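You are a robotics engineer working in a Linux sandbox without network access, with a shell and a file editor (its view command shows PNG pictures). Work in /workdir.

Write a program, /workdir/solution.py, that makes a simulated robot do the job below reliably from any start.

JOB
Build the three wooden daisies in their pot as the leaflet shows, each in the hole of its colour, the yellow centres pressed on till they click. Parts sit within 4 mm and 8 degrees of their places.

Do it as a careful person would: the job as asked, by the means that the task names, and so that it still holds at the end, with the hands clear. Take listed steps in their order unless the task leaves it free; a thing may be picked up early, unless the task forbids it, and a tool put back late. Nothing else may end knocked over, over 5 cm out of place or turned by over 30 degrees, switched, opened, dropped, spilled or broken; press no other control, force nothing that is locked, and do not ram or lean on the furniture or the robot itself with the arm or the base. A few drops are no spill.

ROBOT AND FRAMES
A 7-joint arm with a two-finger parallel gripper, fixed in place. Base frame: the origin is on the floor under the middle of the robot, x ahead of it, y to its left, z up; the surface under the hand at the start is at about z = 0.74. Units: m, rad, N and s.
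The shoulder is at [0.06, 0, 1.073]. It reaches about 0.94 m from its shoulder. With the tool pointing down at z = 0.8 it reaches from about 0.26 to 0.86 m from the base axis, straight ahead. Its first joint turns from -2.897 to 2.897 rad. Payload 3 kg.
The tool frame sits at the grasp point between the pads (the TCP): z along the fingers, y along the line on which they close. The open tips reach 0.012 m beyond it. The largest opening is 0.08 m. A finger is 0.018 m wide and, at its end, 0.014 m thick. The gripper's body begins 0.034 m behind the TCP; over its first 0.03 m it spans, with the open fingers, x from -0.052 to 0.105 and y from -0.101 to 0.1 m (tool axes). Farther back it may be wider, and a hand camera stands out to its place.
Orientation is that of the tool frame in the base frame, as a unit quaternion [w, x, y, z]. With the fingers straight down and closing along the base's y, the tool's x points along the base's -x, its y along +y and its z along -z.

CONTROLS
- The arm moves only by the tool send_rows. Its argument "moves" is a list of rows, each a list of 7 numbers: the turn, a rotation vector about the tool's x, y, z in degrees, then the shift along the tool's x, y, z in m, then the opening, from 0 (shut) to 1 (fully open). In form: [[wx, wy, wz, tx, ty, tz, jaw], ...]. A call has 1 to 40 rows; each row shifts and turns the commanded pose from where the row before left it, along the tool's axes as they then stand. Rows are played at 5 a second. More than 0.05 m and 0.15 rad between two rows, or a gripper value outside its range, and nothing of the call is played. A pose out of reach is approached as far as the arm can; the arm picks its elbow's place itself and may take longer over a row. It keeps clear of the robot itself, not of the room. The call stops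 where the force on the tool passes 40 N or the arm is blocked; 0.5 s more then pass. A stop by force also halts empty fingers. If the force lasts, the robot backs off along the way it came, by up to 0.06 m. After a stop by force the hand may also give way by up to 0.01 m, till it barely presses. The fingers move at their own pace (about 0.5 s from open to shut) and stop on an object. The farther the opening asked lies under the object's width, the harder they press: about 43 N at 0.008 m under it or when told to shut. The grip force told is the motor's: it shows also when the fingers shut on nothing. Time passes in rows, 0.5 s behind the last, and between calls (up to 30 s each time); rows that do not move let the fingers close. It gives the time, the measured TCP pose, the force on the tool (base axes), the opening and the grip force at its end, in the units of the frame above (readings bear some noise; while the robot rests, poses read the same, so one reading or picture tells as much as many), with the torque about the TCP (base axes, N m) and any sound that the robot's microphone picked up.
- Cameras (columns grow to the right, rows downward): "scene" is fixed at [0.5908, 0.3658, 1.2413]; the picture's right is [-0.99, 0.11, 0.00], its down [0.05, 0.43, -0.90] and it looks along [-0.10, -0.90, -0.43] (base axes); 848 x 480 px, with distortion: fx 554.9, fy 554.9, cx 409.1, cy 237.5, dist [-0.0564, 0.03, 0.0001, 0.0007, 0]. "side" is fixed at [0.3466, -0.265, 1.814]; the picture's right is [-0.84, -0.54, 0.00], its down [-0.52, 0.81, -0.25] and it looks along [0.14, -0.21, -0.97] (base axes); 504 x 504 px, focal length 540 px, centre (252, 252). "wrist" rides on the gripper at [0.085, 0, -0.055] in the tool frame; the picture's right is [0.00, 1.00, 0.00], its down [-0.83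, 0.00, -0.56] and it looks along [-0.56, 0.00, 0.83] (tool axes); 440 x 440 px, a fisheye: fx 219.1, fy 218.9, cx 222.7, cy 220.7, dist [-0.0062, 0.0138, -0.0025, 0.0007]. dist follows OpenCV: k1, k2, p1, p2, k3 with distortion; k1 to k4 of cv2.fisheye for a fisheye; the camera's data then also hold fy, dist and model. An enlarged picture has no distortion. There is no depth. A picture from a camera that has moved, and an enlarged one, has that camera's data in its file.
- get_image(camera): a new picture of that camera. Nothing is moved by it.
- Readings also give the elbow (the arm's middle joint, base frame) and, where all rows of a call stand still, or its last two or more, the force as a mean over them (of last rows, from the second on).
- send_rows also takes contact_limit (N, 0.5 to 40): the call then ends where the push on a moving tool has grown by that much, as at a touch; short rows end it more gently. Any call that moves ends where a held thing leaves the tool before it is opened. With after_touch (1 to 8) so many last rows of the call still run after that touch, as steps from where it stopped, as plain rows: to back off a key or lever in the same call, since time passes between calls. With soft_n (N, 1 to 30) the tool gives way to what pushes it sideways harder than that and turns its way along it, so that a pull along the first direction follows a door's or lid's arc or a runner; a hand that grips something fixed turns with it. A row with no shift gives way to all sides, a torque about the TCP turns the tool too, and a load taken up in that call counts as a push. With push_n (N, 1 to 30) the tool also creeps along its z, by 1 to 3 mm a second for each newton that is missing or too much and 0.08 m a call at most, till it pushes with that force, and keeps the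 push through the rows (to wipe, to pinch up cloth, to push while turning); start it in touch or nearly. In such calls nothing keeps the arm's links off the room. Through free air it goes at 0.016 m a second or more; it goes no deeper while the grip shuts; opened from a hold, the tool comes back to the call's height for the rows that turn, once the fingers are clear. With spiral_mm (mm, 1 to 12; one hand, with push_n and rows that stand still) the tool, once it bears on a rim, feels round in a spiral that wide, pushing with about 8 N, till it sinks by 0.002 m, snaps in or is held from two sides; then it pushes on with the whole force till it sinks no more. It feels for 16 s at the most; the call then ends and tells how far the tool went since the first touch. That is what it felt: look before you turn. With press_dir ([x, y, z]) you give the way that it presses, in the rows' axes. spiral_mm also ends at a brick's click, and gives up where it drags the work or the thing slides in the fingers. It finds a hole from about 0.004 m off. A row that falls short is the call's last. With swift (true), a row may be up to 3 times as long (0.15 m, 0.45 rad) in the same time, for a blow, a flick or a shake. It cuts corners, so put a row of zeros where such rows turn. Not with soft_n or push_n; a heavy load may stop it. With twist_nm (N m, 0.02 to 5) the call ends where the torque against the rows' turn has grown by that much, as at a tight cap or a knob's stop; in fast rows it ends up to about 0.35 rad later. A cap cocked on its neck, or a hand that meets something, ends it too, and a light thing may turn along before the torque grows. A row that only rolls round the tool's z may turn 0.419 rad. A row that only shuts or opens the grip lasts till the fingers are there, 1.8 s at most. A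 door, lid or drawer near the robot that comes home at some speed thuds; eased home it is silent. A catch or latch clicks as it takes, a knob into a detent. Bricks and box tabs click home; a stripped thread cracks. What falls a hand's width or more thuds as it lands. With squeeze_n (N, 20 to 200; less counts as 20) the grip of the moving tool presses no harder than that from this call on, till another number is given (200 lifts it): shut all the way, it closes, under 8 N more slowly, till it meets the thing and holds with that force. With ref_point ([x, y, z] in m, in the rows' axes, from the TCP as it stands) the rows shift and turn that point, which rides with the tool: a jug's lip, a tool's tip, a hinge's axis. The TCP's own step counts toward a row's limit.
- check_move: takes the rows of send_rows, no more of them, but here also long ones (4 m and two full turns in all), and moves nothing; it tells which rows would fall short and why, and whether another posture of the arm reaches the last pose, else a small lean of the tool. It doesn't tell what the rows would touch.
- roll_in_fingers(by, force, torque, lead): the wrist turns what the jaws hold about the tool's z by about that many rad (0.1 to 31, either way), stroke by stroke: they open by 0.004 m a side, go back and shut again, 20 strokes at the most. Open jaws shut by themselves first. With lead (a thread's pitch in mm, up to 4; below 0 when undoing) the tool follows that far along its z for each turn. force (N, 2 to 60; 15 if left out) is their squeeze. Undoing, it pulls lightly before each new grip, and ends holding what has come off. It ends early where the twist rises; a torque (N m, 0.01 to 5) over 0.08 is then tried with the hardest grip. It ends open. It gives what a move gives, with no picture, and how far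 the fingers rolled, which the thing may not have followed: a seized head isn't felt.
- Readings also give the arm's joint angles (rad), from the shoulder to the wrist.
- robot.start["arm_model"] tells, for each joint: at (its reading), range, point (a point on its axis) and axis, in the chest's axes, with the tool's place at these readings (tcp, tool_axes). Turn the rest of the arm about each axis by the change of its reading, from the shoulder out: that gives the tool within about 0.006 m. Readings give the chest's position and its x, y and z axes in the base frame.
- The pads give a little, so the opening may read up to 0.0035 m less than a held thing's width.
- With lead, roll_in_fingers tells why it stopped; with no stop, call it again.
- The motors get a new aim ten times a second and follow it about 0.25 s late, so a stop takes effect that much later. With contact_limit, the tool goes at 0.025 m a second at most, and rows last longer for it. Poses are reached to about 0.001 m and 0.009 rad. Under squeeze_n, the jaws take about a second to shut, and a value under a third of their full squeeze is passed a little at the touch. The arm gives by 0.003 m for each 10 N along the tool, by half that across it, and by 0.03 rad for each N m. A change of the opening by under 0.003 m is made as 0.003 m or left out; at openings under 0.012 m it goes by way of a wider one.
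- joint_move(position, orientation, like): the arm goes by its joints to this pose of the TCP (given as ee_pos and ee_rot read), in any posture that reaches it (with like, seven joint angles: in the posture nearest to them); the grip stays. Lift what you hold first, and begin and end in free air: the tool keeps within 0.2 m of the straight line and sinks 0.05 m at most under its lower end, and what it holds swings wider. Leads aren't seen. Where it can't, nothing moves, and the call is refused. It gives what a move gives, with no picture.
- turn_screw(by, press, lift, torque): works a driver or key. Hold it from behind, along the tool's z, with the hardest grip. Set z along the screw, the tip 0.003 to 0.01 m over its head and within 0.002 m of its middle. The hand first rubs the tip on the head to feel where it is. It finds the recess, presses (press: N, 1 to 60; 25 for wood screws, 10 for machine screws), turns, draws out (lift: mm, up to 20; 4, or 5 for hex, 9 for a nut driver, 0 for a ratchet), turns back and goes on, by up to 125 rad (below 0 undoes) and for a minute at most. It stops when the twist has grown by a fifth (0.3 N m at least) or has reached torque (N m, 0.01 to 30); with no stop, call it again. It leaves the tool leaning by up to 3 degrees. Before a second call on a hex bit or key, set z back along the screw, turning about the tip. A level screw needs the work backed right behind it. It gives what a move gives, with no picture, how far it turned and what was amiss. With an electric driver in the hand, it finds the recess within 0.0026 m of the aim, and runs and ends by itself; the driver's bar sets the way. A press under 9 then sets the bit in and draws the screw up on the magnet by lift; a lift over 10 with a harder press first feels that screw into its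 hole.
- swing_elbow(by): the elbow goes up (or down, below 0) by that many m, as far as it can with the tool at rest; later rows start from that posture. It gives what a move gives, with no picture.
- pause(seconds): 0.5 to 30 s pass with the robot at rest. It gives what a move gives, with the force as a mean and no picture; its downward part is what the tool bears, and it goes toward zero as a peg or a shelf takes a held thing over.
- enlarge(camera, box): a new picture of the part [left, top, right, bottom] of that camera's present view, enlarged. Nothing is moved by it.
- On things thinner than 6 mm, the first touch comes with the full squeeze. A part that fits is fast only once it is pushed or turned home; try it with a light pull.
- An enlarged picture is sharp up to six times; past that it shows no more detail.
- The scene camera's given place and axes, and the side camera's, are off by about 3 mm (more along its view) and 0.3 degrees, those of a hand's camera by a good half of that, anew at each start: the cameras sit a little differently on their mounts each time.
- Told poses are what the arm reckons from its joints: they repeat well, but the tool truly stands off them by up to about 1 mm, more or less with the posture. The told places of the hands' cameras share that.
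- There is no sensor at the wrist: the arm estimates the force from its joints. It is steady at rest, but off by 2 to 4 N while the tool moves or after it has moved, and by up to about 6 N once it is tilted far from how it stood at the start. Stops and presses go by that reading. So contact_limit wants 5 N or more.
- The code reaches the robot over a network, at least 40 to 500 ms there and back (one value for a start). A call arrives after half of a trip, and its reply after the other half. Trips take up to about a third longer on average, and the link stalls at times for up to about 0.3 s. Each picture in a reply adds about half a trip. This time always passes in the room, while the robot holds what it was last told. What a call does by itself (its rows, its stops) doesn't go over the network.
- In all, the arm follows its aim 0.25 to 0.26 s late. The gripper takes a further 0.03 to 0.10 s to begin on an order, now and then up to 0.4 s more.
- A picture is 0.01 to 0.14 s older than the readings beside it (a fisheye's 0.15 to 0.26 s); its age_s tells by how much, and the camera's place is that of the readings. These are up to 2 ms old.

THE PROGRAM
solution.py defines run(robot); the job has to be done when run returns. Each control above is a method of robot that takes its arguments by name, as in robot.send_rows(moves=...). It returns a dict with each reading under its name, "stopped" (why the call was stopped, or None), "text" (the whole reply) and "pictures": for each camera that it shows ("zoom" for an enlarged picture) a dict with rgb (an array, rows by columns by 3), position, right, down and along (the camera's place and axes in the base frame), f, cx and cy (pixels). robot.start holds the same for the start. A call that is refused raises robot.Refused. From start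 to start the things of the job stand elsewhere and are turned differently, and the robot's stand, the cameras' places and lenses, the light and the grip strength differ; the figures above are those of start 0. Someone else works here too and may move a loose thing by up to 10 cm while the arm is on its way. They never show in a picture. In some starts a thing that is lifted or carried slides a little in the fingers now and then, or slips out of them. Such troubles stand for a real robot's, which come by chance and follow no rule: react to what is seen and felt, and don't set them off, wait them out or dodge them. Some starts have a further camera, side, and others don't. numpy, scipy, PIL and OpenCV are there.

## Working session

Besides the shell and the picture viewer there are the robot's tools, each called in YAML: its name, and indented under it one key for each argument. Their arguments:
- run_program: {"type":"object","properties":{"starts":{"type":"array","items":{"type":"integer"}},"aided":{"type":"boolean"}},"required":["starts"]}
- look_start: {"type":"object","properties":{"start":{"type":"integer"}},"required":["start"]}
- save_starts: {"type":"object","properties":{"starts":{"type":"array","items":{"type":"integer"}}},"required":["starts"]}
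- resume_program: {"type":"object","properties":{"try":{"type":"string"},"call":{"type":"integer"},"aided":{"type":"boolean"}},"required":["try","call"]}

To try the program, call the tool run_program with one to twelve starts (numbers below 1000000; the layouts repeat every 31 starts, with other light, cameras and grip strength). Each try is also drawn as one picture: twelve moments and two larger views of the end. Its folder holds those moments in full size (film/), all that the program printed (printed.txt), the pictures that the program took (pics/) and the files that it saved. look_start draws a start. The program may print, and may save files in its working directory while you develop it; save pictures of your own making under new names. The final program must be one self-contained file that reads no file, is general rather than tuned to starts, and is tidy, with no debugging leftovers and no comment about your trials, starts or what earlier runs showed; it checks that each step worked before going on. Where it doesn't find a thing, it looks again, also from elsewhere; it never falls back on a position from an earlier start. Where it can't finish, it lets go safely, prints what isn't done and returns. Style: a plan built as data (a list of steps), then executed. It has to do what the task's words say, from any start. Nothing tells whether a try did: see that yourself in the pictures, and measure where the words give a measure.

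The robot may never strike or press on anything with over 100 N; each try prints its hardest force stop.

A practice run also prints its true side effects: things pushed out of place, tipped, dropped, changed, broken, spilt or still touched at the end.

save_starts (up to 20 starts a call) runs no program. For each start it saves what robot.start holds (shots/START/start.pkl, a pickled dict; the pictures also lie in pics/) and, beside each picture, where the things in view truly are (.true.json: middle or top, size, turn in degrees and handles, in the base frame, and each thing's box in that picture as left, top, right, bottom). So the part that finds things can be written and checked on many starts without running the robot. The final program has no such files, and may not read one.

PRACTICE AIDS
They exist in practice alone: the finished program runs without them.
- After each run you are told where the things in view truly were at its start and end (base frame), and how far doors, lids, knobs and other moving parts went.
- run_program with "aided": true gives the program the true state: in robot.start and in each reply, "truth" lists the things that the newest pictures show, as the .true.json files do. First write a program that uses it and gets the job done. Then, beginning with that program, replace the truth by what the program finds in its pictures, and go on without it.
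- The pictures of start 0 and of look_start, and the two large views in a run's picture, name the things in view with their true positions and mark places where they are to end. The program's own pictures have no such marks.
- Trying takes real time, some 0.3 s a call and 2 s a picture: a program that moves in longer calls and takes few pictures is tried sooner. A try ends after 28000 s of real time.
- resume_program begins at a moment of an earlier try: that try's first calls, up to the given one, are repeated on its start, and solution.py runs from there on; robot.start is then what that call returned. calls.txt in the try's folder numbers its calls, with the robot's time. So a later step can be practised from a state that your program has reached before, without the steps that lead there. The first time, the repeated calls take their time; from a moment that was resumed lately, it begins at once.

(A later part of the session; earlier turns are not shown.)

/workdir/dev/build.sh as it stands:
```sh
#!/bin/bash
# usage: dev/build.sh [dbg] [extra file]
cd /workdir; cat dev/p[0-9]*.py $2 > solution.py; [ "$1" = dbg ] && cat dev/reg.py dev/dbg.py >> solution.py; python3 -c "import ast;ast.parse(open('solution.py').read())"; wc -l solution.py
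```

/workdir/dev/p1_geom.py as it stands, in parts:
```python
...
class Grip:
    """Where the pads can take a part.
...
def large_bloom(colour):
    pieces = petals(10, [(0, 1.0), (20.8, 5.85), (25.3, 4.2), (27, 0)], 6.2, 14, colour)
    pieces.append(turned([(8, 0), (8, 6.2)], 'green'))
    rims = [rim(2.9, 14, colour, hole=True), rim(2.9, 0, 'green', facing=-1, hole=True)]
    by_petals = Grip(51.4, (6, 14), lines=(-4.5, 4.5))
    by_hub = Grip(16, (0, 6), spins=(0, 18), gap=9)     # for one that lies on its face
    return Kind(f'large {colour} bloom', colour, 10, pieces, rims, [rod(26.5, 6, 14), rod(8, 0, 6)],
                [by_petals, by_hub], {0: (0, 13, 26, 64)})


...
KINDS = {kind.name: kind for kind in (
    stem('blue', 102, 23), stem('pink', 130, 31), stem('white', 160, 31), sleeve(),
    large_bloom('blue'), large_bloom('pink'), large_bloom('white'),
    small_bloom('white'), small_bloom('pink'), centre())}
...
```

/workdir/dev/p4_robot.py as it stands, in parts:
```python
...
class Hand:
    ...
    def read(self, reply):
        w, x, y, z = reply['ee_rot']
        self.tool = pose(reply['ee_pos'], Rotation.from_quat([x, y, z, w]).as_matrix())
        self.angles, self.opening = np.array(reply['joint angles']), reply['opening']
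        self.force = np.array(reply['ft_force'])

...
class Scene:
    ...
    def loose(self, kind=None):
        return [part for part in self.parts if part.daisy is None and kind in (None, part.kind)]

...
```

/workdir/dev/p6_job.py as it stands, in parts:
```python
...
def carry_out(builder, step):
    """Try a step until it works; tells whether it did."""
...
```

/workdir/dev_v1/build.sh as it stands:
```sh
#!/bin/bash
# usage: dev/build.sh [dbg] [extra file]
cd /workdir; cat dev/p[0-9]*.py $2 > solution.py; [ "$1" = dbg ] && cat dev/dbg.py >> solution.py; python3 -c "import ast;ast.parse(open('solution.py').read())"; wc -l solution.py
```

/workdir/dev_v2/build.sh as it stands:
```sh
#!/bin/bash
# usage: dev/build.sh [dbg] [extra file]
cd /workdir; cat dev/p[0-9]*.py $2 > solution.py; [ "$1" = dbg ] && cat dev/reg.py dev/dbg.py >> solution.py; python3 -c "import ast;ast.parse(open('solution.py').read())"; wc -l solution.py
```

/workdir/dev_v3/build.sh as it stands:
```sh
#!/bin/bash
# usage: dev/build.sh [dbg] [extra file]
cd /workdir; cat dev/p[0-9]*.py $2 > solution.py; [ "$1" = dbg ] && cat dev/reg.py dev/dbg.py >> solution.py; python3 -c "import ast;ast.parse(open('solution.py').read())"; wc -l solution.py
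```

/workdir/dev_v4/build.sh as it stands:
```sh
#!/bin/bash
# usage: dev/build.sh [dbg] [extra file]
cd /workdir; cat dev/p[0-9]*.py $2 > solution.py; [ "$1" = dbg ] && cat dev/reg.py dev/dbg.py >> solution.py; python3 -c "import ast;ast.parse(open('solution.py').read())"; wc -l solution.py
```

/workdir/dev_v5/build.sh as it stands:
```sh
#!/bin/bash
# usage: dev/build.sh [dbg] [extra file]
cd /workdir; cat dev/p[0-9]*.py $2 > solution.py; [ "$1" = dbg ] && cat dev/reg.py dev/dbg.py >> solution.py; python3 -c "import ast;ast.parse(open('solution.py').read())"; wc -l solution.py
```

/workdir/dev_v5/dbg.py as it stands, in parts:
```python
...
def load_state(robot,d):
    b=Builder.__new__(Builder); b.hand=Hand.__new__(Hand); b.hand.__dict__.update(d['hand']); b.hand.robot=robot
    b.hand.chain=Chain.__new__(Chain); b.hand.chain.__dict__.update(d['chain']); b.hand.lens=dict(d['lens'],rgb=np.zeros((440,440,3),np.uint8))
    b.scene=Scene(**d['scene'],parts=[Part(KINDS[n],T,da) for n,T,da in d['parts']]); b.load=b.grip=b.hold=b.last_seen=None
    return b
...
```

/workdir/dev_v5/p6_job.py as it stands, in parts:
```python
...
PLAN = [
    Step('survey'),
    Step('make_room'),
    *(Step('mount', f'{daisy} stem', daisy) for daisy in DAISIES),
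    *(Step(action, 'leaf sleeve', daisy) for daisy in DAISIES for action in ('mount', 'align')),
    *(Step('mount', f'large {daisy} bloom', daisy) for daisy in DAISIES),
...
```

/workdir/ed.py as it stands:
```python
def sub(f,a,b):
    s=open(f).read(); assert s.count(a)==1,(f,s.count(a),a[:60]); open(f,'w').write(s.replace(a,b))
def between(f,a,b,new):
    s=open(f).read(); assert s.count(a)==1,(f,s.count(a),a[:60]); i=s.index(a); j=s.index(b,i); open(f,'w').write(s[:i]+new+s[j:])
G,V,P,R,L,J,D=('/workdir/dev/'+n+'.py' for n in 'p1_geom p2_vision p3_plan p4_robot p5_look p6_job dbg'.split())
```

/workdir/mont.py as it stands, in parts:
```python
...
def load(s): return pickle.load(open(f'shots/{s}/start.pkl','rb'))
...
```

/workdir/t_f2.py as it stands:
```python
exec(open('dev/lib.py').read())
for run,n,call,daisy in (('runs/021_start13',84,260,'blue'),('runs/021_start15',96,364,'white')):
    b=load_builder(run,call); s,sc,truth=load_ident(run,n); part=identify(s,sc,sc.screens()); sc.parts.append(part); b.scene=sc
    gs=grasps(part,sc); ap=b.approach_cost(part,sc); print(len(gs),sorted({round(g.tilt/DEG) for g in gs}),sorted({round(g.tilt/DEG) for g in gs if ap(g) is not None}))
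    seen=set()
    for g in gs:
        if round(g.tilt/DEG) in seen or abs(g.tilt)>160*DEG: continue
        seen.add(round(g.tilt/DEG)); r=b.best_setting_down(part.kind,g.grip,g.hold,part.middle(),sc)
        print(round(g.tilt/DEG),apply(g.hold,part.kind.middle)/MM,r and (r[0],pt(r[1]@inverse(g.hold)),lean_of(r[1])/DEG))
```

```bash
cd /workdir && grep -l load_state dev/*.py; cat dev/e8.py; cat dev/t3.py; grep -n "SABOTAGE drop" -A12 runs/021_start13/log.txt | head -30 | cut -c1-190; ls runs/021_start13/states | sort -n | tr '\n' ' '
```

```text
dev/dbg.py
from collections import namedtuple
Step=namedtuple('Step','action part')
PLAN=[Step('mount',n) for n in list(KINDS)+['leaf sleeve','yellow centre']*2]
def run(robot):
    j=Lookout(robot); j.survey()
    print('mount',j.hand.mount_error*1000,'bal',j.hand.balance,'missing',j.missing(),len(j.scene.parts))
    print('board',ps(j.scene.board),'leaflet',ps(inverse(j.scene.board)@j.scene.leaflet))
    for p in j.scene.parts: log(p.kind.name,ps(p.pose),_near(p.kind.name,p.middle()))
    pickle.dump(dict(pot=j.scene.pot,board=j.scene.board,leaflet=j.scene.leaflet,parts=[(p.kind.name,p.pose) for p in j.scene.parts]),open('scene.pkl','wb'))
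exec(open('/workdir/dev/lib.py').read())
run=sys.argv[1]
for f in sorted(glob.glob(run+'/fits/*.pkl')):
    n=int(f[-7:-4]); d=load_fit(run,n)
    if d['who'] not in sys.argv[2:]: continue
    T,s=fit(d['shape'],d['guess'],d['views'],d['leeway'],d['reach'],d['screens'],d['held'],d['pivot'])
    print(n,d['who'],getattr(d['shape'],'name',''),f"{d['score']:.2f} -> {s:.2f}",(T[:3,3]-d['result'][:3,3])*1000)
283:[  489 c241] SABOTAGE drop large blue bloom at 14/18 [667.   -0.5 889.6]
284-[  491 c242]     rows 5 {} -> [645.2  -1.6 929.2] F [-0.4, 0.7, -1.1] open 0.0574 0.1 q [-0.07  0.34 -0.06  2.02  0.67  0.96  1.01]  
285-[  492 c243]     rows 1 {'squeeze_n': 36} -> [645.2  -1.6 929. ] F [-0.2, 0.7, -1.2] open 0.0 33.9 q [-0.07  0.34 -0.06  2.02  0.67  0.96  1.01]  
286-[  492 c243] PRINT mount the large blue bloom of the blue daisy: the arm stopped on its way: the held thing left the tool
287-[  493 c244]     rows 1 {'squeeze_n': 36} -> [645.2  -1.6 929. ] F [0.0, 0.6, -1.2] open 0.0121 0.1 q [-0.07  0.34 -0.06  2.02  0.67  0.96  1.01]  
288-[  494 c245]     rows 4 {} -> [644.9  -1.2 959.5] F [-0.8, -0.1, -2.1] open 0.0121 0.0 q [-0.07  0.29 -0.07  2.01  0.64  1.01  1.05]  
289-[  494 c245]   route to [627.3  10.2 928.4] head -35 tilt -15 roll 0 [0, 22, 0] [959, 950, 941, 932] 0.1s
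290-[  495 c246]     rows 10 {} -> [627.2  11.3 926. ] F [-1.0, 0.2, -1.2] open 0.0121 0.0 q [-0.    0.35 -0.02  1.96  0.17  1.06  0.47]  
291-[  497 c248]   route to [627.7 -14.  928.4] head 34 tilt -15 roll 0 [0, 26, 0] [928, 928, 928, 928, 928] 0.1s
292-[  499 c249]     rows 11 {} -> [627.7 -12.9 926.1] F [1.3, 1.3, -0.4] open 0.0121 0.0 q [-0.04  0.35  0.06  1.96 -0.18  1.06 -0.47]  
293-[  501 c251]   fit#81 refit large blue bloom n=2 score 0.68 [680.4 -25.4 742.1] lean 0.1 spin -1.2 moved [ 0.08 -0.03 -0.15] [-0.16 -0.12 -0.03] err [-0.64 -0.37 -6.86] (true yaw 71.0 ti
294-[  502 c251]   fit#82 refit large blue bloom n=2 score 0.48 [677.5 -24.8 748.4] lean 2.0 spin -1.3 moved [-0.01  1.25 -0.34] [ 0.24  2.05 -0.08] err [-3.21  0.19 -0.63] (true yaw 71.0 ti
295-[  502 c251]   fit#83 refit large blue bloom n=2 score 0.53 [678.8 -25.  746.9] lean 0.0 spin -1.2 moved [ 1.38 -0.22 -1.8 ] [0.   0.   0.08] err [-2.22 -0.02 -2.1 ] (true yaw 71.0 tilt 
--
367:[  624 c314] SABOTAGE drop large white bloom at 44/46 [632.5  81.  973.7]
368-[  628 c315]     rows 4 {} -> [629.5  98.2 985.5] F [0.4, -1.3, -2.7] open 0.0576 0.0 q [-0.08  0.18  0.26  2.07 -0.07  0.88 -0.71]  
369-[  629 c316]     rows 1 {'squeeze_n': 36} -> [629.6  98.2 985.6] F [0.3, -1.3, -2.9] open 0.0 33.9 q [-0.08  0.18  0.26  2.07 -0.07  0.88 -0.71]  
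370-[  629 c316] PRINT mount the large white bloom of the white daisy: the arm stopped on its way: the held thing left the tool
371-[  630 c317]     rows 1 {'squeeze_n': 36} -> [629.6  98.2 985.6] F [0.4, -1.4, -3.0] open 0.0121 0.0 q [-0.08  0.18  0.26  2.07 -0.07  0.88 -0.71]  
372-[  631 c318]     rows 4 {} -> [ 629.2   98.1 1015.8] F [-0.5, 0.1, -3.2] open 0.0121 0.0 q [-0.08  0.14  0.26  2.04 -0.06  0.95 -0.72]  
373-[  631 c318]   route to [609.9 106.7 928.4] head -25 tilt -15 roll -0 [0, 30, 2] [1013, 995, 977, 960, 943] 0.1s
374-[  634 c319]     rows 14 {} -> [610.5 105.9 928. ] F [1.5, -0.3, -1.4] open 0.0121 0.2 q [0.01 0.33 0.15 1.98 0.11 1.05 0.52]  
375-[  636 c321]   route to [614.5  82.9 928.4] head 44 tilt -15 roll -0 [2, 26, 2] [940, 940, 940, 940, 940] 0.1s
376-[  638 c322]     rows 15 {} -> [614.5  82.2 928.1] F [0.6, 0.1, 1.7] open 0.0121 0.0 q [-0.02  0.34  0.22  1.98 -0.24  1.07 -0.43]  
377-[  639 c323]   route to [613.9  84.6 984.7] head -45 tilt -15 roll 0 [3, 33, 0] [945, 945, 950, 960, 971, 981] 0.1s
378-[  641 c324]     rows 15 {} -> [614.   84.1 983.9] F [-0.2, 0.3, -2.4] open 0.0121 0.1 q [0.   0.22 0.1  1.99 0.2  1.11 0.77]  
379-[  643 c326]   route to [608.2  66.9 984.7] head 7 tilt -15 roll -0 [0, 20, 0] [984, 984, 984, 984] 0.0s
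0.pkl 55.pkl 84.pkl 104.pkl 124.pkl 155.pkl 181.pkl 190.pkl 220.pkl 278.pkl 304.pkl 619.pkl 
```

```bash
cd /workdir && cat > dev/res.py <<'E'


# ======== practice only: go on from a saved state after a loss
STATE='/workdir/runs/021_start13/states/220.pkl'; LOST='large blue bloom'; STOP=3
def experiment(robot):
    d=pickle.load(open(STATE,'rb')); b=load_state(robot,d); h=b.hand
    h.read(robot.start); h.aim,h.jaw=h.tool,h.opening
    if LOST:
        b.scene.parts.remove(b.scene.loose(KINDS[LOST])[0]); b.last_seen=h.tool[:3,3]
    for step in PLAN[d['step']:][:STOP]+PLAN[-5:-2]:
        if not carry_out(b,step): break
E
dev/build.sh dbg dev/res.py
```

```text
2212 solution.py
```

resume_program:
  try: "021_start13"
  call: 245
  aided: true

```text
start 13: the program ran to its end; ended at 887 s after 222 calls; force stops 1, the hardest at 40 N; side effects: none; picture: runs/022_start13/film.png
truly, at the start (base frame, m): short stem middle [0.75, 0.22, 0.804], turned -90.0 degrees; leaf sleeve middle [0.786, -0.056, 0.762], turned 91.0 degrees; large blue bloom middle [0.711, -0.052, 0.756], turned 29.0 degrees; medium stem middle [0.75, 0.29, 0.818], turned -90.0 degrees; leaf sleeve middle [0.761, 0.174, 0.762], turned 25.0 degrees; large pink bloom middle [0.612, -0.252, 0.756], turned 94.0 degrees; small white bloom middle [0.635, -0.09, 0.759], turned -90.0 degrees; long stem middle [0.75, 0.36, 0.833], turned -90.0 degrees; leaf sleeve middle [0.655, 0.304, 0.762], turned -19.0 degrees; large white bloom middle [0.709, -0.312, 0.756], turned 78.0 degrees; small pink bloom middle [0.635, -0.175, 0.759], turned -90.0 degrees; daisy centre middle [0.54, 0.22, 0.756], turned -90.0 degrees; daisy centre middle [0.503, 0.305, 0.756], turned 50.0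 degrees; daisy centre middle [0.347, 0.308, 0.747], turned -46.0 degrees; daisy pot middle [0.63, 0.07, 0.777], turned -90.0 degrees; daisy work board middle [0.65, 0.07, 0.756], turned -90.0 degrees
truly, at the end (base frame, m): short stem middle [0.61, 0.035, 0.832], turned -105.0 degrees; leaf sleeve middle [0.67, 0.07, 0.818], turned -151.0 degrees; large blue bloom middle [0.681, -0.026, 0.756], turned 70.0 degrees; medium stem middle [0.61, 0.105, 0.846], turned -166.0 degrees; leaf sleeve middle [0.609, 0.104, 0.818], turned -30.0 degrees; large pink bloom middle [0.612, -0.252, 0.756], turned 94.0 degrees; small white bloom middle [0.635, -0.09, 0.759], turned -90.0 degrees; long stem middle [0.67, 0.07, 0.861], turned -60.0 degrees; leaf sleeve middle [0.609, 0.034, 0.818], turned -90.0 degrees; large white bloom middle [0.709, -0.312, 0.756], turned 78.0 degrees; small pink bloom middle [0.635, -0.175, 0.759], turned -90.0 degrees; daisy centre middle [0.54, 0.22, 0.756], turned -90.0 degrees; daisy centre middle [0.503, 0.305, 0.756], turned 50.0 degrees; daisy centre middle [0.347, 0.308, 0.747], turned -46.0 degrees; daisy pot middle [0.63, 0.07, 0.777], turned -90.0 degrees; daisy work board middle [0.65, 0.07, 0.756], turned -90.0 degrees
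mount the large blue bloom of the blue daisy: the fingers did not close on the large blue bloom
mount the large blue bloom of the blue daisy: the fingers did not close on the large blue bloom
mount the large blue bloom of the blue daisy: the fingers did not close on the large blue bloom
mount the large blue bloom of the blue daisy: the fingers did not close on the large blue bloom
mount the large blue bloom of the blue daisy: the fingers did not close on the large blue bloom
mount the large blue bloom of the blue daisy: the fingers did not close on the large blue bloom
mount the large blue bloom of the blue daisy: the fingers did not close on the large blue bloom
mount the large blue bloom of the blue daisy: the fingers did not close on the large blue bloom
```

```bash
cd /workdir && grep -n "choices\|fit#\|rows\|PRINT" runs/022_start13/log.txt | sed 's/ q \[[^]]*\]//; s/  */ /g' | cut -c1-220 | sed -n 8,42p; grep -n "stopped" runs/022_start13/log.txt | cut -c1-260 | head
```

```text
15:[ 353 c11] rows 16 {} -> [670.5 70.2 931. ] F [0.4, -0.5, -0.9] open 0.0121 0.1 
16:[ 357 c12] fit#3 measure_leaves leaf sleeve n=2 score 0.60 [668.9 69.6 805.4] lean 0.2 spin 29.2 moved [-0.59 -0.04 0.32] [-0.07 -0.22 -0.1 ] err [-1.19 -0.38 0.38] (true yaw -151.0 tilt 0)
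18:[ 359 c13] rows 14 {} -> [626.7 10.4 927.7] F [1.8, 2.9, -1.5] open 0.0121 0.0 
20:[ 363 c16] rows 11 {} -> [627.1 -14.2 927.4] F [-0.6, 0.8, -0.7] open 0.0121 0.1 
21:[ 365 c18] fit#4 refit large blue bloom n=2 score 0.67 [680.6 -25.5 761.9] lean 179.8 spin -172.7 moved [ 0.04 0.02 -0.17] [-0.18 0.15 0.05] err [-0.39 -0.49 -1.1 ] (true yaw 71.0 tilt 180)
24:[ 368 c18] choices large blue bloom [94.3 32.22 6.2 ] 7 [(16.6, -142, 1), (17.0, -142, 1), (17.1, -150, 1), (17.2, -150, 1)] 2.6s
25:[ 370 c19] rows 1 {'squeeze_n': 36} -> [627.1 -14.2 927.4] F [-0.4, 0.9, -0.6] open 0.026 0.0 
27:[ 372 c20] rows 17 {} -> [680.3 -25.9 801.9] F [0.3, 0.6, -0.8] open 0.026 0.1 
28:[ 373 c21] fit#6 refit large blue bloom n=1 score 0.68 [681. -25.2 762.8] lean 179.9 spin 157.3 moved [0.39 0.28 0.92] [-0.03 -0.15 0.01] err [-0.02 -0.22 -0.18] (true yaw 71.0 tilt 180)
29:[ 375 c23] rows 5 {'contact_limit': 6} -> [681.7 -25.2 777.6] F [-0.8, 0.5, 0.2] open 0.026 0.1 
30:[ 376 c24] rows 1 {'contact_limit': 6} -> [682. -25.3 773.4] F [-0.5, 1.1, 0.4] open 0.026 0.1 
31:[ 380 c25] rows 1 {'squeeze_n': 36} -> [683.3 -26.6 778. ] F [-1.0, -0.2, 8.3] open 0.0 33.6 
32:[ 380 c25] PRINT mount the large blue bloom of the blue daisy: the fingers did not close on the large blue bloom
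33:[ 385 c26] rows 1 {'squeeze_n': 36} -> [683.3 -26.6 778.2] F [-0.6, 0.5, -0.1] open 0.0121 0.0 
34:[ 388 c27] rows 4 {} -> [681.3 -25.5 803.7] F [0.3, -0.2, -1.9] open 0.0121 0.2 
36:[ 391 c28] rows 24 {} -> [610.8 33.1 930.9] F [-1.0, 0.2, -1.2] open 0.0121 0.1 
38:[ 393 c30] rows 10 {} -> [610.6 35. 930.6] F [-0.6, 1.4, -3.5] open 0.0121 0.1 
39:[ 396 c31] fit#7 measure_leaves leaf sleeve n=2 score 0.60 [608.6 34.2 805.5] lean 0.2 spin -90.5 moved [-0.91 -0.5 0.52] [ 0.24 0.02 -0.01] err [-0.45 0.15 0.54] (true yaw -90.0 tilt 0)
41:[ 398 c32] rows 11 {} -> [610.3 103.3 930.9] F [-0.6, 1.1, 0.9] open 0.0121 0.0 
43:[ 400 c34] rows 14 {} -> [610.4 104.3 931.1] F [0.0, 0.3, -0.4] open 0.0121 0.1 
44:[ 403 c35] fit#8 measure_leaves leaf sleeve n=2 score 0.59 [608.6 104.1 805. ] lean 0.3 spin -29.8 moved [-1.04 -0.33 -0.07] [ 0.01 -0.28 0. ] err [-0.49 0.14 -0.04] (true yaw -30.0 tilt 0)
46:[ 406 c36] rows 15 {} -> [670.6 68.2 930.7] F [0.5, -0.7, -1.2] open 0.0121 0.0 
48:[ 409 c38] rows 16 {} -> [670.6 70.2 930.8] F [-0.8, 0.5, -0.9] open 0.0121 0.0 
49:[ 411 c39] fit#9 measure_leaves leaf sleeve n=2 score 0.60 [669. 69.7 805.5] lean 0.2 spin 29.2 moved [-0.45 -0. 0.49] [-0.05 -0.24 0. ] err [-1.05 -0.36 0.55] (true yaw -151.0 tilt 0)
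51:[ 413 c40] rows 14 {} -> [665.7 -14.4 926.9] F [-0.6, 1.2, -1.2] open 0.0121 0.1 
53:[ 416 c43] rows 11 {} -> [665.5 -38.2 926.8] F [-0.7, 1.1, 0.8] open 0.0121 0.0 
54:[ 418 c45] fit#10 refit large blue bloom n=2 score 0.68 [681.2 -25.4 761.6] lean 179.8 spin -134.8 moved [ 0.01 0.01 -0.15] [-0.05 0.14 -0. ] err [-0.73 0.65 -1.4 ] (true yaw 70.0 tilt 180)
55:[ 418 c45] fit#11 refit large blue bloom n=2 score 0.68 [681.1 -25.4 762.7] lean 179.9 spin -20.6 moved [ 0.21 0.25 -0.15] [-0.02 -0.21 0.01] err [-0.92 0.65 -0.34] (true yaw 70.0 tilt 180)
58:[ 422 c45] choices large blue bloom [94.16 32.7 6.96] 12 [(16.6, -142, 1), (16.6, -142, 1), (16.7, -142, 1), (16.7, -142, 1)] 3.6s
59:[ 424 c46] rows 1 {'squeeze_n': 36} -> [665.4 -38.2 926.9] F [0.7, 0.9, -0.2] open 0.026 0.1 
61:[ 426 c47] rows 18 {} -> [680.7 -25.2 801.5] F [1.1, -0.2, 0.9] open 0.026 0.0 
62:[ 427 c48] fit#13 refit large blue bloom n=1 score 0.69 [681.7 -25.4 763. ] lean 179.9 spin 155.4 moved [ 0.58 -0.02 0.32] [-0.09 0.05 0.01] err [-0.33 0.61 -0.02] (true yaw 70.0 tilt 180)
63:[ 429 c50] rows 5 {'contact_limit': 6} -> [681.6 -25.3 777.6] F [0.3, 0.6, 1.1] open 0.026 0.0 
64:[ 429 c51] rows 2 {'contact_limit': 6} -> [682.5 -25.7 773.7] F [1.5, -0.7, -1.1] open 0.026 0.0 
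65:[ 433 c52] rows 1 {'squeeze_n': 36} -> [684. -26.5 778.2] F [1.1, -1.0, 7.9] open 0.0 34.2 
265:[  746 c221]     rows 1 {'squeeze_n': 36} -> [680.9 -26.2 778.6] F [0.5, -0.7, -1.2] open 0.0053 0.1 q [-0.61  0.87  0.53  1.71  0.08  0.9  -2.13] stopped in row 1: the force on the tool passed its limit at 40 N (the readings are from after the stop); the 
```

```bash
cd /workdir && python3 - <<'E'
from ed import *
sub(G,"""    by_petals = Grip(51.4, (6, 14), lines=(-4.5, 4.5))
    by_hub = Grip(16, (0, 6), spins=(0, 18), gap=9)     # for one that lies on its face
""","""    by_four_petals = Grip(51.4, (6, 14), lines=(-4.5, 4.5))
    by_two_tips = Grip(54, (6, 14), spins=(18,), gap=1.4, cost=4.0)
""")
sub(G,"[by_petals, by_hub]","[by_four_petals, by_two_tips]")
E
python3 t_f2.py; dev/build.sh dbg dev/res.py
```

```text
320 [-180, -172, -165, -158, -150, -142, -135, 135, 142, 150, 158, 165, 172] [-158, -150, 135, 142, 150, 158]
158 [-5.8519  0.      8.1284] None
-158 [ 5.8519 -0.      8.1284] None
150 [-5.5     0.      8.3019] None
-150 [ 5.5    -0.      8.3019] None
142 [-5.1737  0.      9.0199] None
-142 [ 5.1737 -0.      9.0199] (np.float64(6.907167049952216), '[520.3 -80.5 800.9] head -108 tilt -79 roll -0', np.float64(63.999999999999986))
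135 [-4.8787  0.      9.2787] None
-135 [ 4.8787 -0.      9.2787] (np.float64(6.64522742860685), '[530.3 -78.8 802.5] head -48 tilt -71 roll 0', np.float64(64.0))
320 [-180, -172, -165, -158, -150, -142, -135, 135, 142, 150, 158, 165, 172] []
-158 [ 5.8519 -0.      8.1284] None
158 [-5.8519  0.      8.1284] None
-150 [ 5.5    -0.      8.3019] None
150 [-5.5     0.      8.3019] None
-142 [ 5.1737 -0.      8.5199] (np.float64(6.827608079281329), '[ 572.1 -230.5  801. ] head -102 tilt -79 roll -0', np.float64(63.999999999999986))
142 [-5.1737  0.      8.5199] None
-135 [ 4.8787 -0.      8.7787] (np.float64(6.681000444448874), '[ 577.1 -230.7  802.6] head -72 tilt -71 roll 0', np.float64(64.0))
135 [-4.8787  0.      8.7787] None
2212 solution.py
```

```bash
cd /workdir && sed -i 's/{0: (0, 13, 26, 64)}/{0: (0, 13, 26, 69)}/' dev/p1_geom.py && python3 t_f2.py | head -9; dev/build.sh dbg dev/res.py
```

```text
320 [-180, -172, -165, -158, -150, -142, -135, 135, 142, 150, 158, 165, 172] [-158, -150, 135, 142, 150, 158]
158 [-5.8519  0.      8.1284] None
-158 [ 5.8519 -0.      8.1284] None
150 [-5.5     0.      8.3019] None
-150 [ 5.5    -0.      8.3019] (np.float64(8.339507471565883), '[520.6 -79.7 800.8] head -108 tilt -81 roll 0', np.float64(69.0))
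142 [-5.1737  0.      9.0199] None
-142 [ 5.1737 -0.      9.0199] (np.float64(7.710866831667171), '[530.1 -78.6 802.6] head -48 tilt -74 roll 0', np.float64(69.0))
135 [-4.8787  0.      9.2787] None
-135 [ 4.8787 -0.      9.2787] (np.float64(7.706568656292739), '[530.4 -78.9 804.3] head -48 tilt -66 roll 0', np.float64(69.0))
2212 solution.py
```

resume_program:
  try: "021_start13"
  call: 245
  aided: true

```text
start 13: the program ran to its end; ended at 624 s after 122 calls; force stops 0; side effects: none; picture: runs/023_start13/film.png
truly, at the start (base frame, m): short stem middle [0.75, 0.22, 0.804], turned -90.0 degrees; leaf sleeve middle [0.786, -0.056, 0.762], turned 91.0 degrees; large blue bloom middle [0.711, -0.052, 0.756], turned 29.0 degrees; medium stem middle [0.75, 0.29, 0.818], turned -90.0 degrees; leaf sleeve middle [0.761, 0.174, 0.762], turned 25.0 degrees; large pink bloom middle [0.612, -0.252, 0.756], turned 94.0 degrees; small white bloom middle [0.635, -0.09, 0.759], turned -90.0 degrees; long stem middle [0.75, 0.36, 0.833], turned -90.0 degrees; leaf sleeve middle [0.655, 0.304, 0.762], turned -19.0 degrees; large white bloom middle [0.709, -0.312, 0.756], turned 78.0 degrees; small pink bloom middle [0.635, -0.175, 0.759], turned -90.0 degrees; daisy centre middle [0.54, 0.22, 0.756], turned -90.0 degrees; daisy centre middle [0.503, 0.305, 0.756], turned 50.0 degrees; daisy centre middle [0.347, 0.308, 0.747], turned -46.0 degrees; daisy pot middle [0.63, 0.07, 0.777], turned -90.0 degrees; daisy work board middle [0.65, 0.07, 0.756], turned -90.0 degrees
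truly, at the end (base frame, m): short stem middle [0.61, 0.034, 0.832], turned -105.0 degrees; leaf sleeve middle [0.67, 0.07, 0.818], turned -151.0 degrees; large blue bloom middle [0.609, 0.034, 0.867], turned -54.0 degrees; medium stem middle [0.61, 0.105, 0.846], turned -166.0 degrees; leaf sleeve middle [0.609, 0.104, 0.818], turned -30.0 degrees; large pink bloom middle [0.61, 0.104, 0.887], turned 90.0 degrees; small white bloom middle [0.635, -0.09, 0.759], turned -90.0 degrees; long stem middle [0.67, 0.07, 0.861], turned -60.0 degrees; leaf sleeve middle [0.609, 0.034, 0.818], turned -90.0 degrees; large white bloom middle [0.67, 0.07, 0.917], turned 90.0 degrees; small pink bloom middle [0.635, -0.175, 0.759], turned -90.0 degrees; daisy centre middle [0.54, 0.22, 0.756], turned -90.0 degrees; daisy centre middle [0.503, 0.305, 0.756], turned 50.0 degrees; daisy centre middle [0.347, 0.308, 0.747], turned -46.0 degrees; daisy pot middle [0.63, 0.07, 0.777], turned -90.0 degrees; daisy work board middle [0.65, 0.07, 0.756], turned -90.0 degrees
mount the large blue bloom of the blue daisy: the large blue bloom is not where it was
```

```bash
cd /workdir && grep -n "choices\|fit#\|PRINT\|squeeze" runs/023_start13/log.txt | sed 's/ q \[[^]]*\]//; s/  */ /g' | cut -c1-200 | sed -n 4,24p
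```

```text
21:[ 29 c18] fit#4 refit large blue bloom n=2 score 0.67 [680.6 -25.4 762.1] lean 179.8 spin -175.8 moved [ 0.03 0.01 -0.18] [-0.13 0.07 -0. ] err [-0.42 -0.41 -0.94] (true yaw 71.0 tilt 180)
24:[ 31 c18] choices large blue bloom [94.22 32.2 6.35] 4 [(21.2, -150, 1), (21.3, -150, 1), (21.8, -150, 1), (21.9, -150, 1)] 2.4s
25:[ 33 c19] rows 1 {'squeeze_n': 36} -> [626.9 -14.1 927.1] F [1.0, 2.4, -2.0] open 0.0642 0.1 
28:[ 36 c21] fit#6 refit large blue bloom n=1 score 0.65 [680.8 -25.3 762.8] lean 179.9 spin 15.0 moved [0.23 0.13 0.7 ] [-0.01 -0.18 -0.1 ] err [-0.21 -0.3 -0.24] (true yaw 71.0 tilt 180)
31:[ 40 c25] rows 1 {'squeeze_n': 36} -> [680.7 -25. 765.8] F [-0.1, 0.0, -1.0] open 0.0526 32.6 
33:[ 43 c27] fit#7 measure_hold large blue bloom held n=1 score 0.47 [1.56 0.05 2.61] moved [-0.19 0.09 0.1 ] [0.09 0.27 0.05] err [-0.24 -0.09 -0.21] (true yaw 71.0 tilt 180)
34:[ 45 c27] fit#8 measure_hold large blue bloom held n=1 score 0.47 [1.56 0.05 2.61] moved [-0.78 0.09 2.92] [-28.19 -20.35 0.14] err [-0.24 -0.09 -0.21] (true yaw 71.0 tilt 180)
38:[ 57 c30] rows 1 {'squeeze_n': 36} -> [519. -79.6 801.1] F [-1.2, -1.3, -0.1] open 0.0616 0.1 
40:[ 60 c32] fit#9 refit large blue bloom n=1 score 0.09 [521. -71.8 747.6] lean 2.6 spin 114.9 moved [-2.36 -0.68 -1.11] [-2.23 -1.4 -5.06] err [11.83 23.95 -1.41] (true yaw 79.0 tilt 0)
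41:[ 60 c32] fit#10 refit large blue bloom n=1 score 0.07 [521. -71.8 749.1] lean 3.1 spin 113.9 moved [ 0.12 0.31 -0. ] [-0.18 -0.55 -1.07] err [11.83 23.86 0.06] (true yaw 79.0 tilt 0)
42:[ 60 c32] fit#11 refit large blue bloom n=1 score 0.07 [520.7 -72.5 748.6] lean 0.0 spin 114.1 moved [-0.29 -0.81 -0.08] [-0. -0. 0.26] err [11.73 23.48 -0.38] (true yaw 79.0 tilt 0)
43:[ 60 c32] PRINT mount the large blue bloom of the blue daisy: the large blue bloom is not where it was
49:[ 68 c39] fit#12 refit large blue bloom n=2 score 0.76 [507.7 -95.5 747.9] lean 0.1 spin 6.9 moved [ 0. -0.01 -0.01] [-0.02 -0.04 0.02] err [-1.27 0.5 -1.09] (true yaw 79.0 tilt 0)
50:[ 69 c39] fit#13 refit large blue bloom n=2 score 0.76 [507.7 -95.5 748.4] lean 0.0 spin 6.9 moved [ 0.12 -0.21 -0.33] [0. 0. 0.01] err [-1.32 0.55 -0.63] (true yaw 79.0 tilt 0)
53:[ 69 c39] choices large blue bloom [ 164.37 -140.66 6.67] 6 [(1.0, -7, 0), (1.1, 0, 0), (1.1, 0, 0), (1.2, 0, 0)] 0.9s
54:[ 71 c40] rows 1 {'squeeze_n': 36} -> [503.4 -80.9 927.7] F [1.0, 0.4, -1.7] open 0.0616 0.0 
57:[ 73 c42] fit#15 refit large blue bloom n=1 score 0.73 [508.2 -96. 748.6] lean 0.1 spin 7.0 moved [ 0.55 -0.54 0.27] [0.07 0.04 0.05] err [-0.76 0. -0.35] (true yaw 79.0 tilt 0)
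58:[ 73 c42] fit#16 refit large blue bloom n=1 score 0.73 [508.2 -96. 748.7] lean 0.0 spin 6.9 moved [ 0.03 0.01 -0.04] [ 0. 0. -0.03] err [-0.76 -0.01 -0.34] (true yaw 79.0 tilt 0)
61:[ 77 c47] rows 1 {'squeeze_n': 36} -> [508.8 -95.6 764.6] F [1.2, -1.5, -0.8] open 0.0506 33.9 
63:[ 82 c49] fit#17 measure_hold large blue bloom held n=1 score 0.64 [-1.73 -0.06 16.32] moved [-0.36 -0.07 0.43] [-0.25 0.18 -0.11] err [ 0.06 0.29 -0.54] (true yaw 79.0 tilt 0)
69:[ 96 c53] fit#18 measure_hold large blue bloom held n=1 score 0.66 [-2.02 -0.07 16.55] moved [-0.29 -0.01 0.23] [ 1.35 -1.82 -0.01] err [-0.76 0.46 -0.09] (true yaw -54.0 tilt 2)
```

```bash
cd /workdir; dev/build.sh dbg
```

```text
2201 solution.py
```

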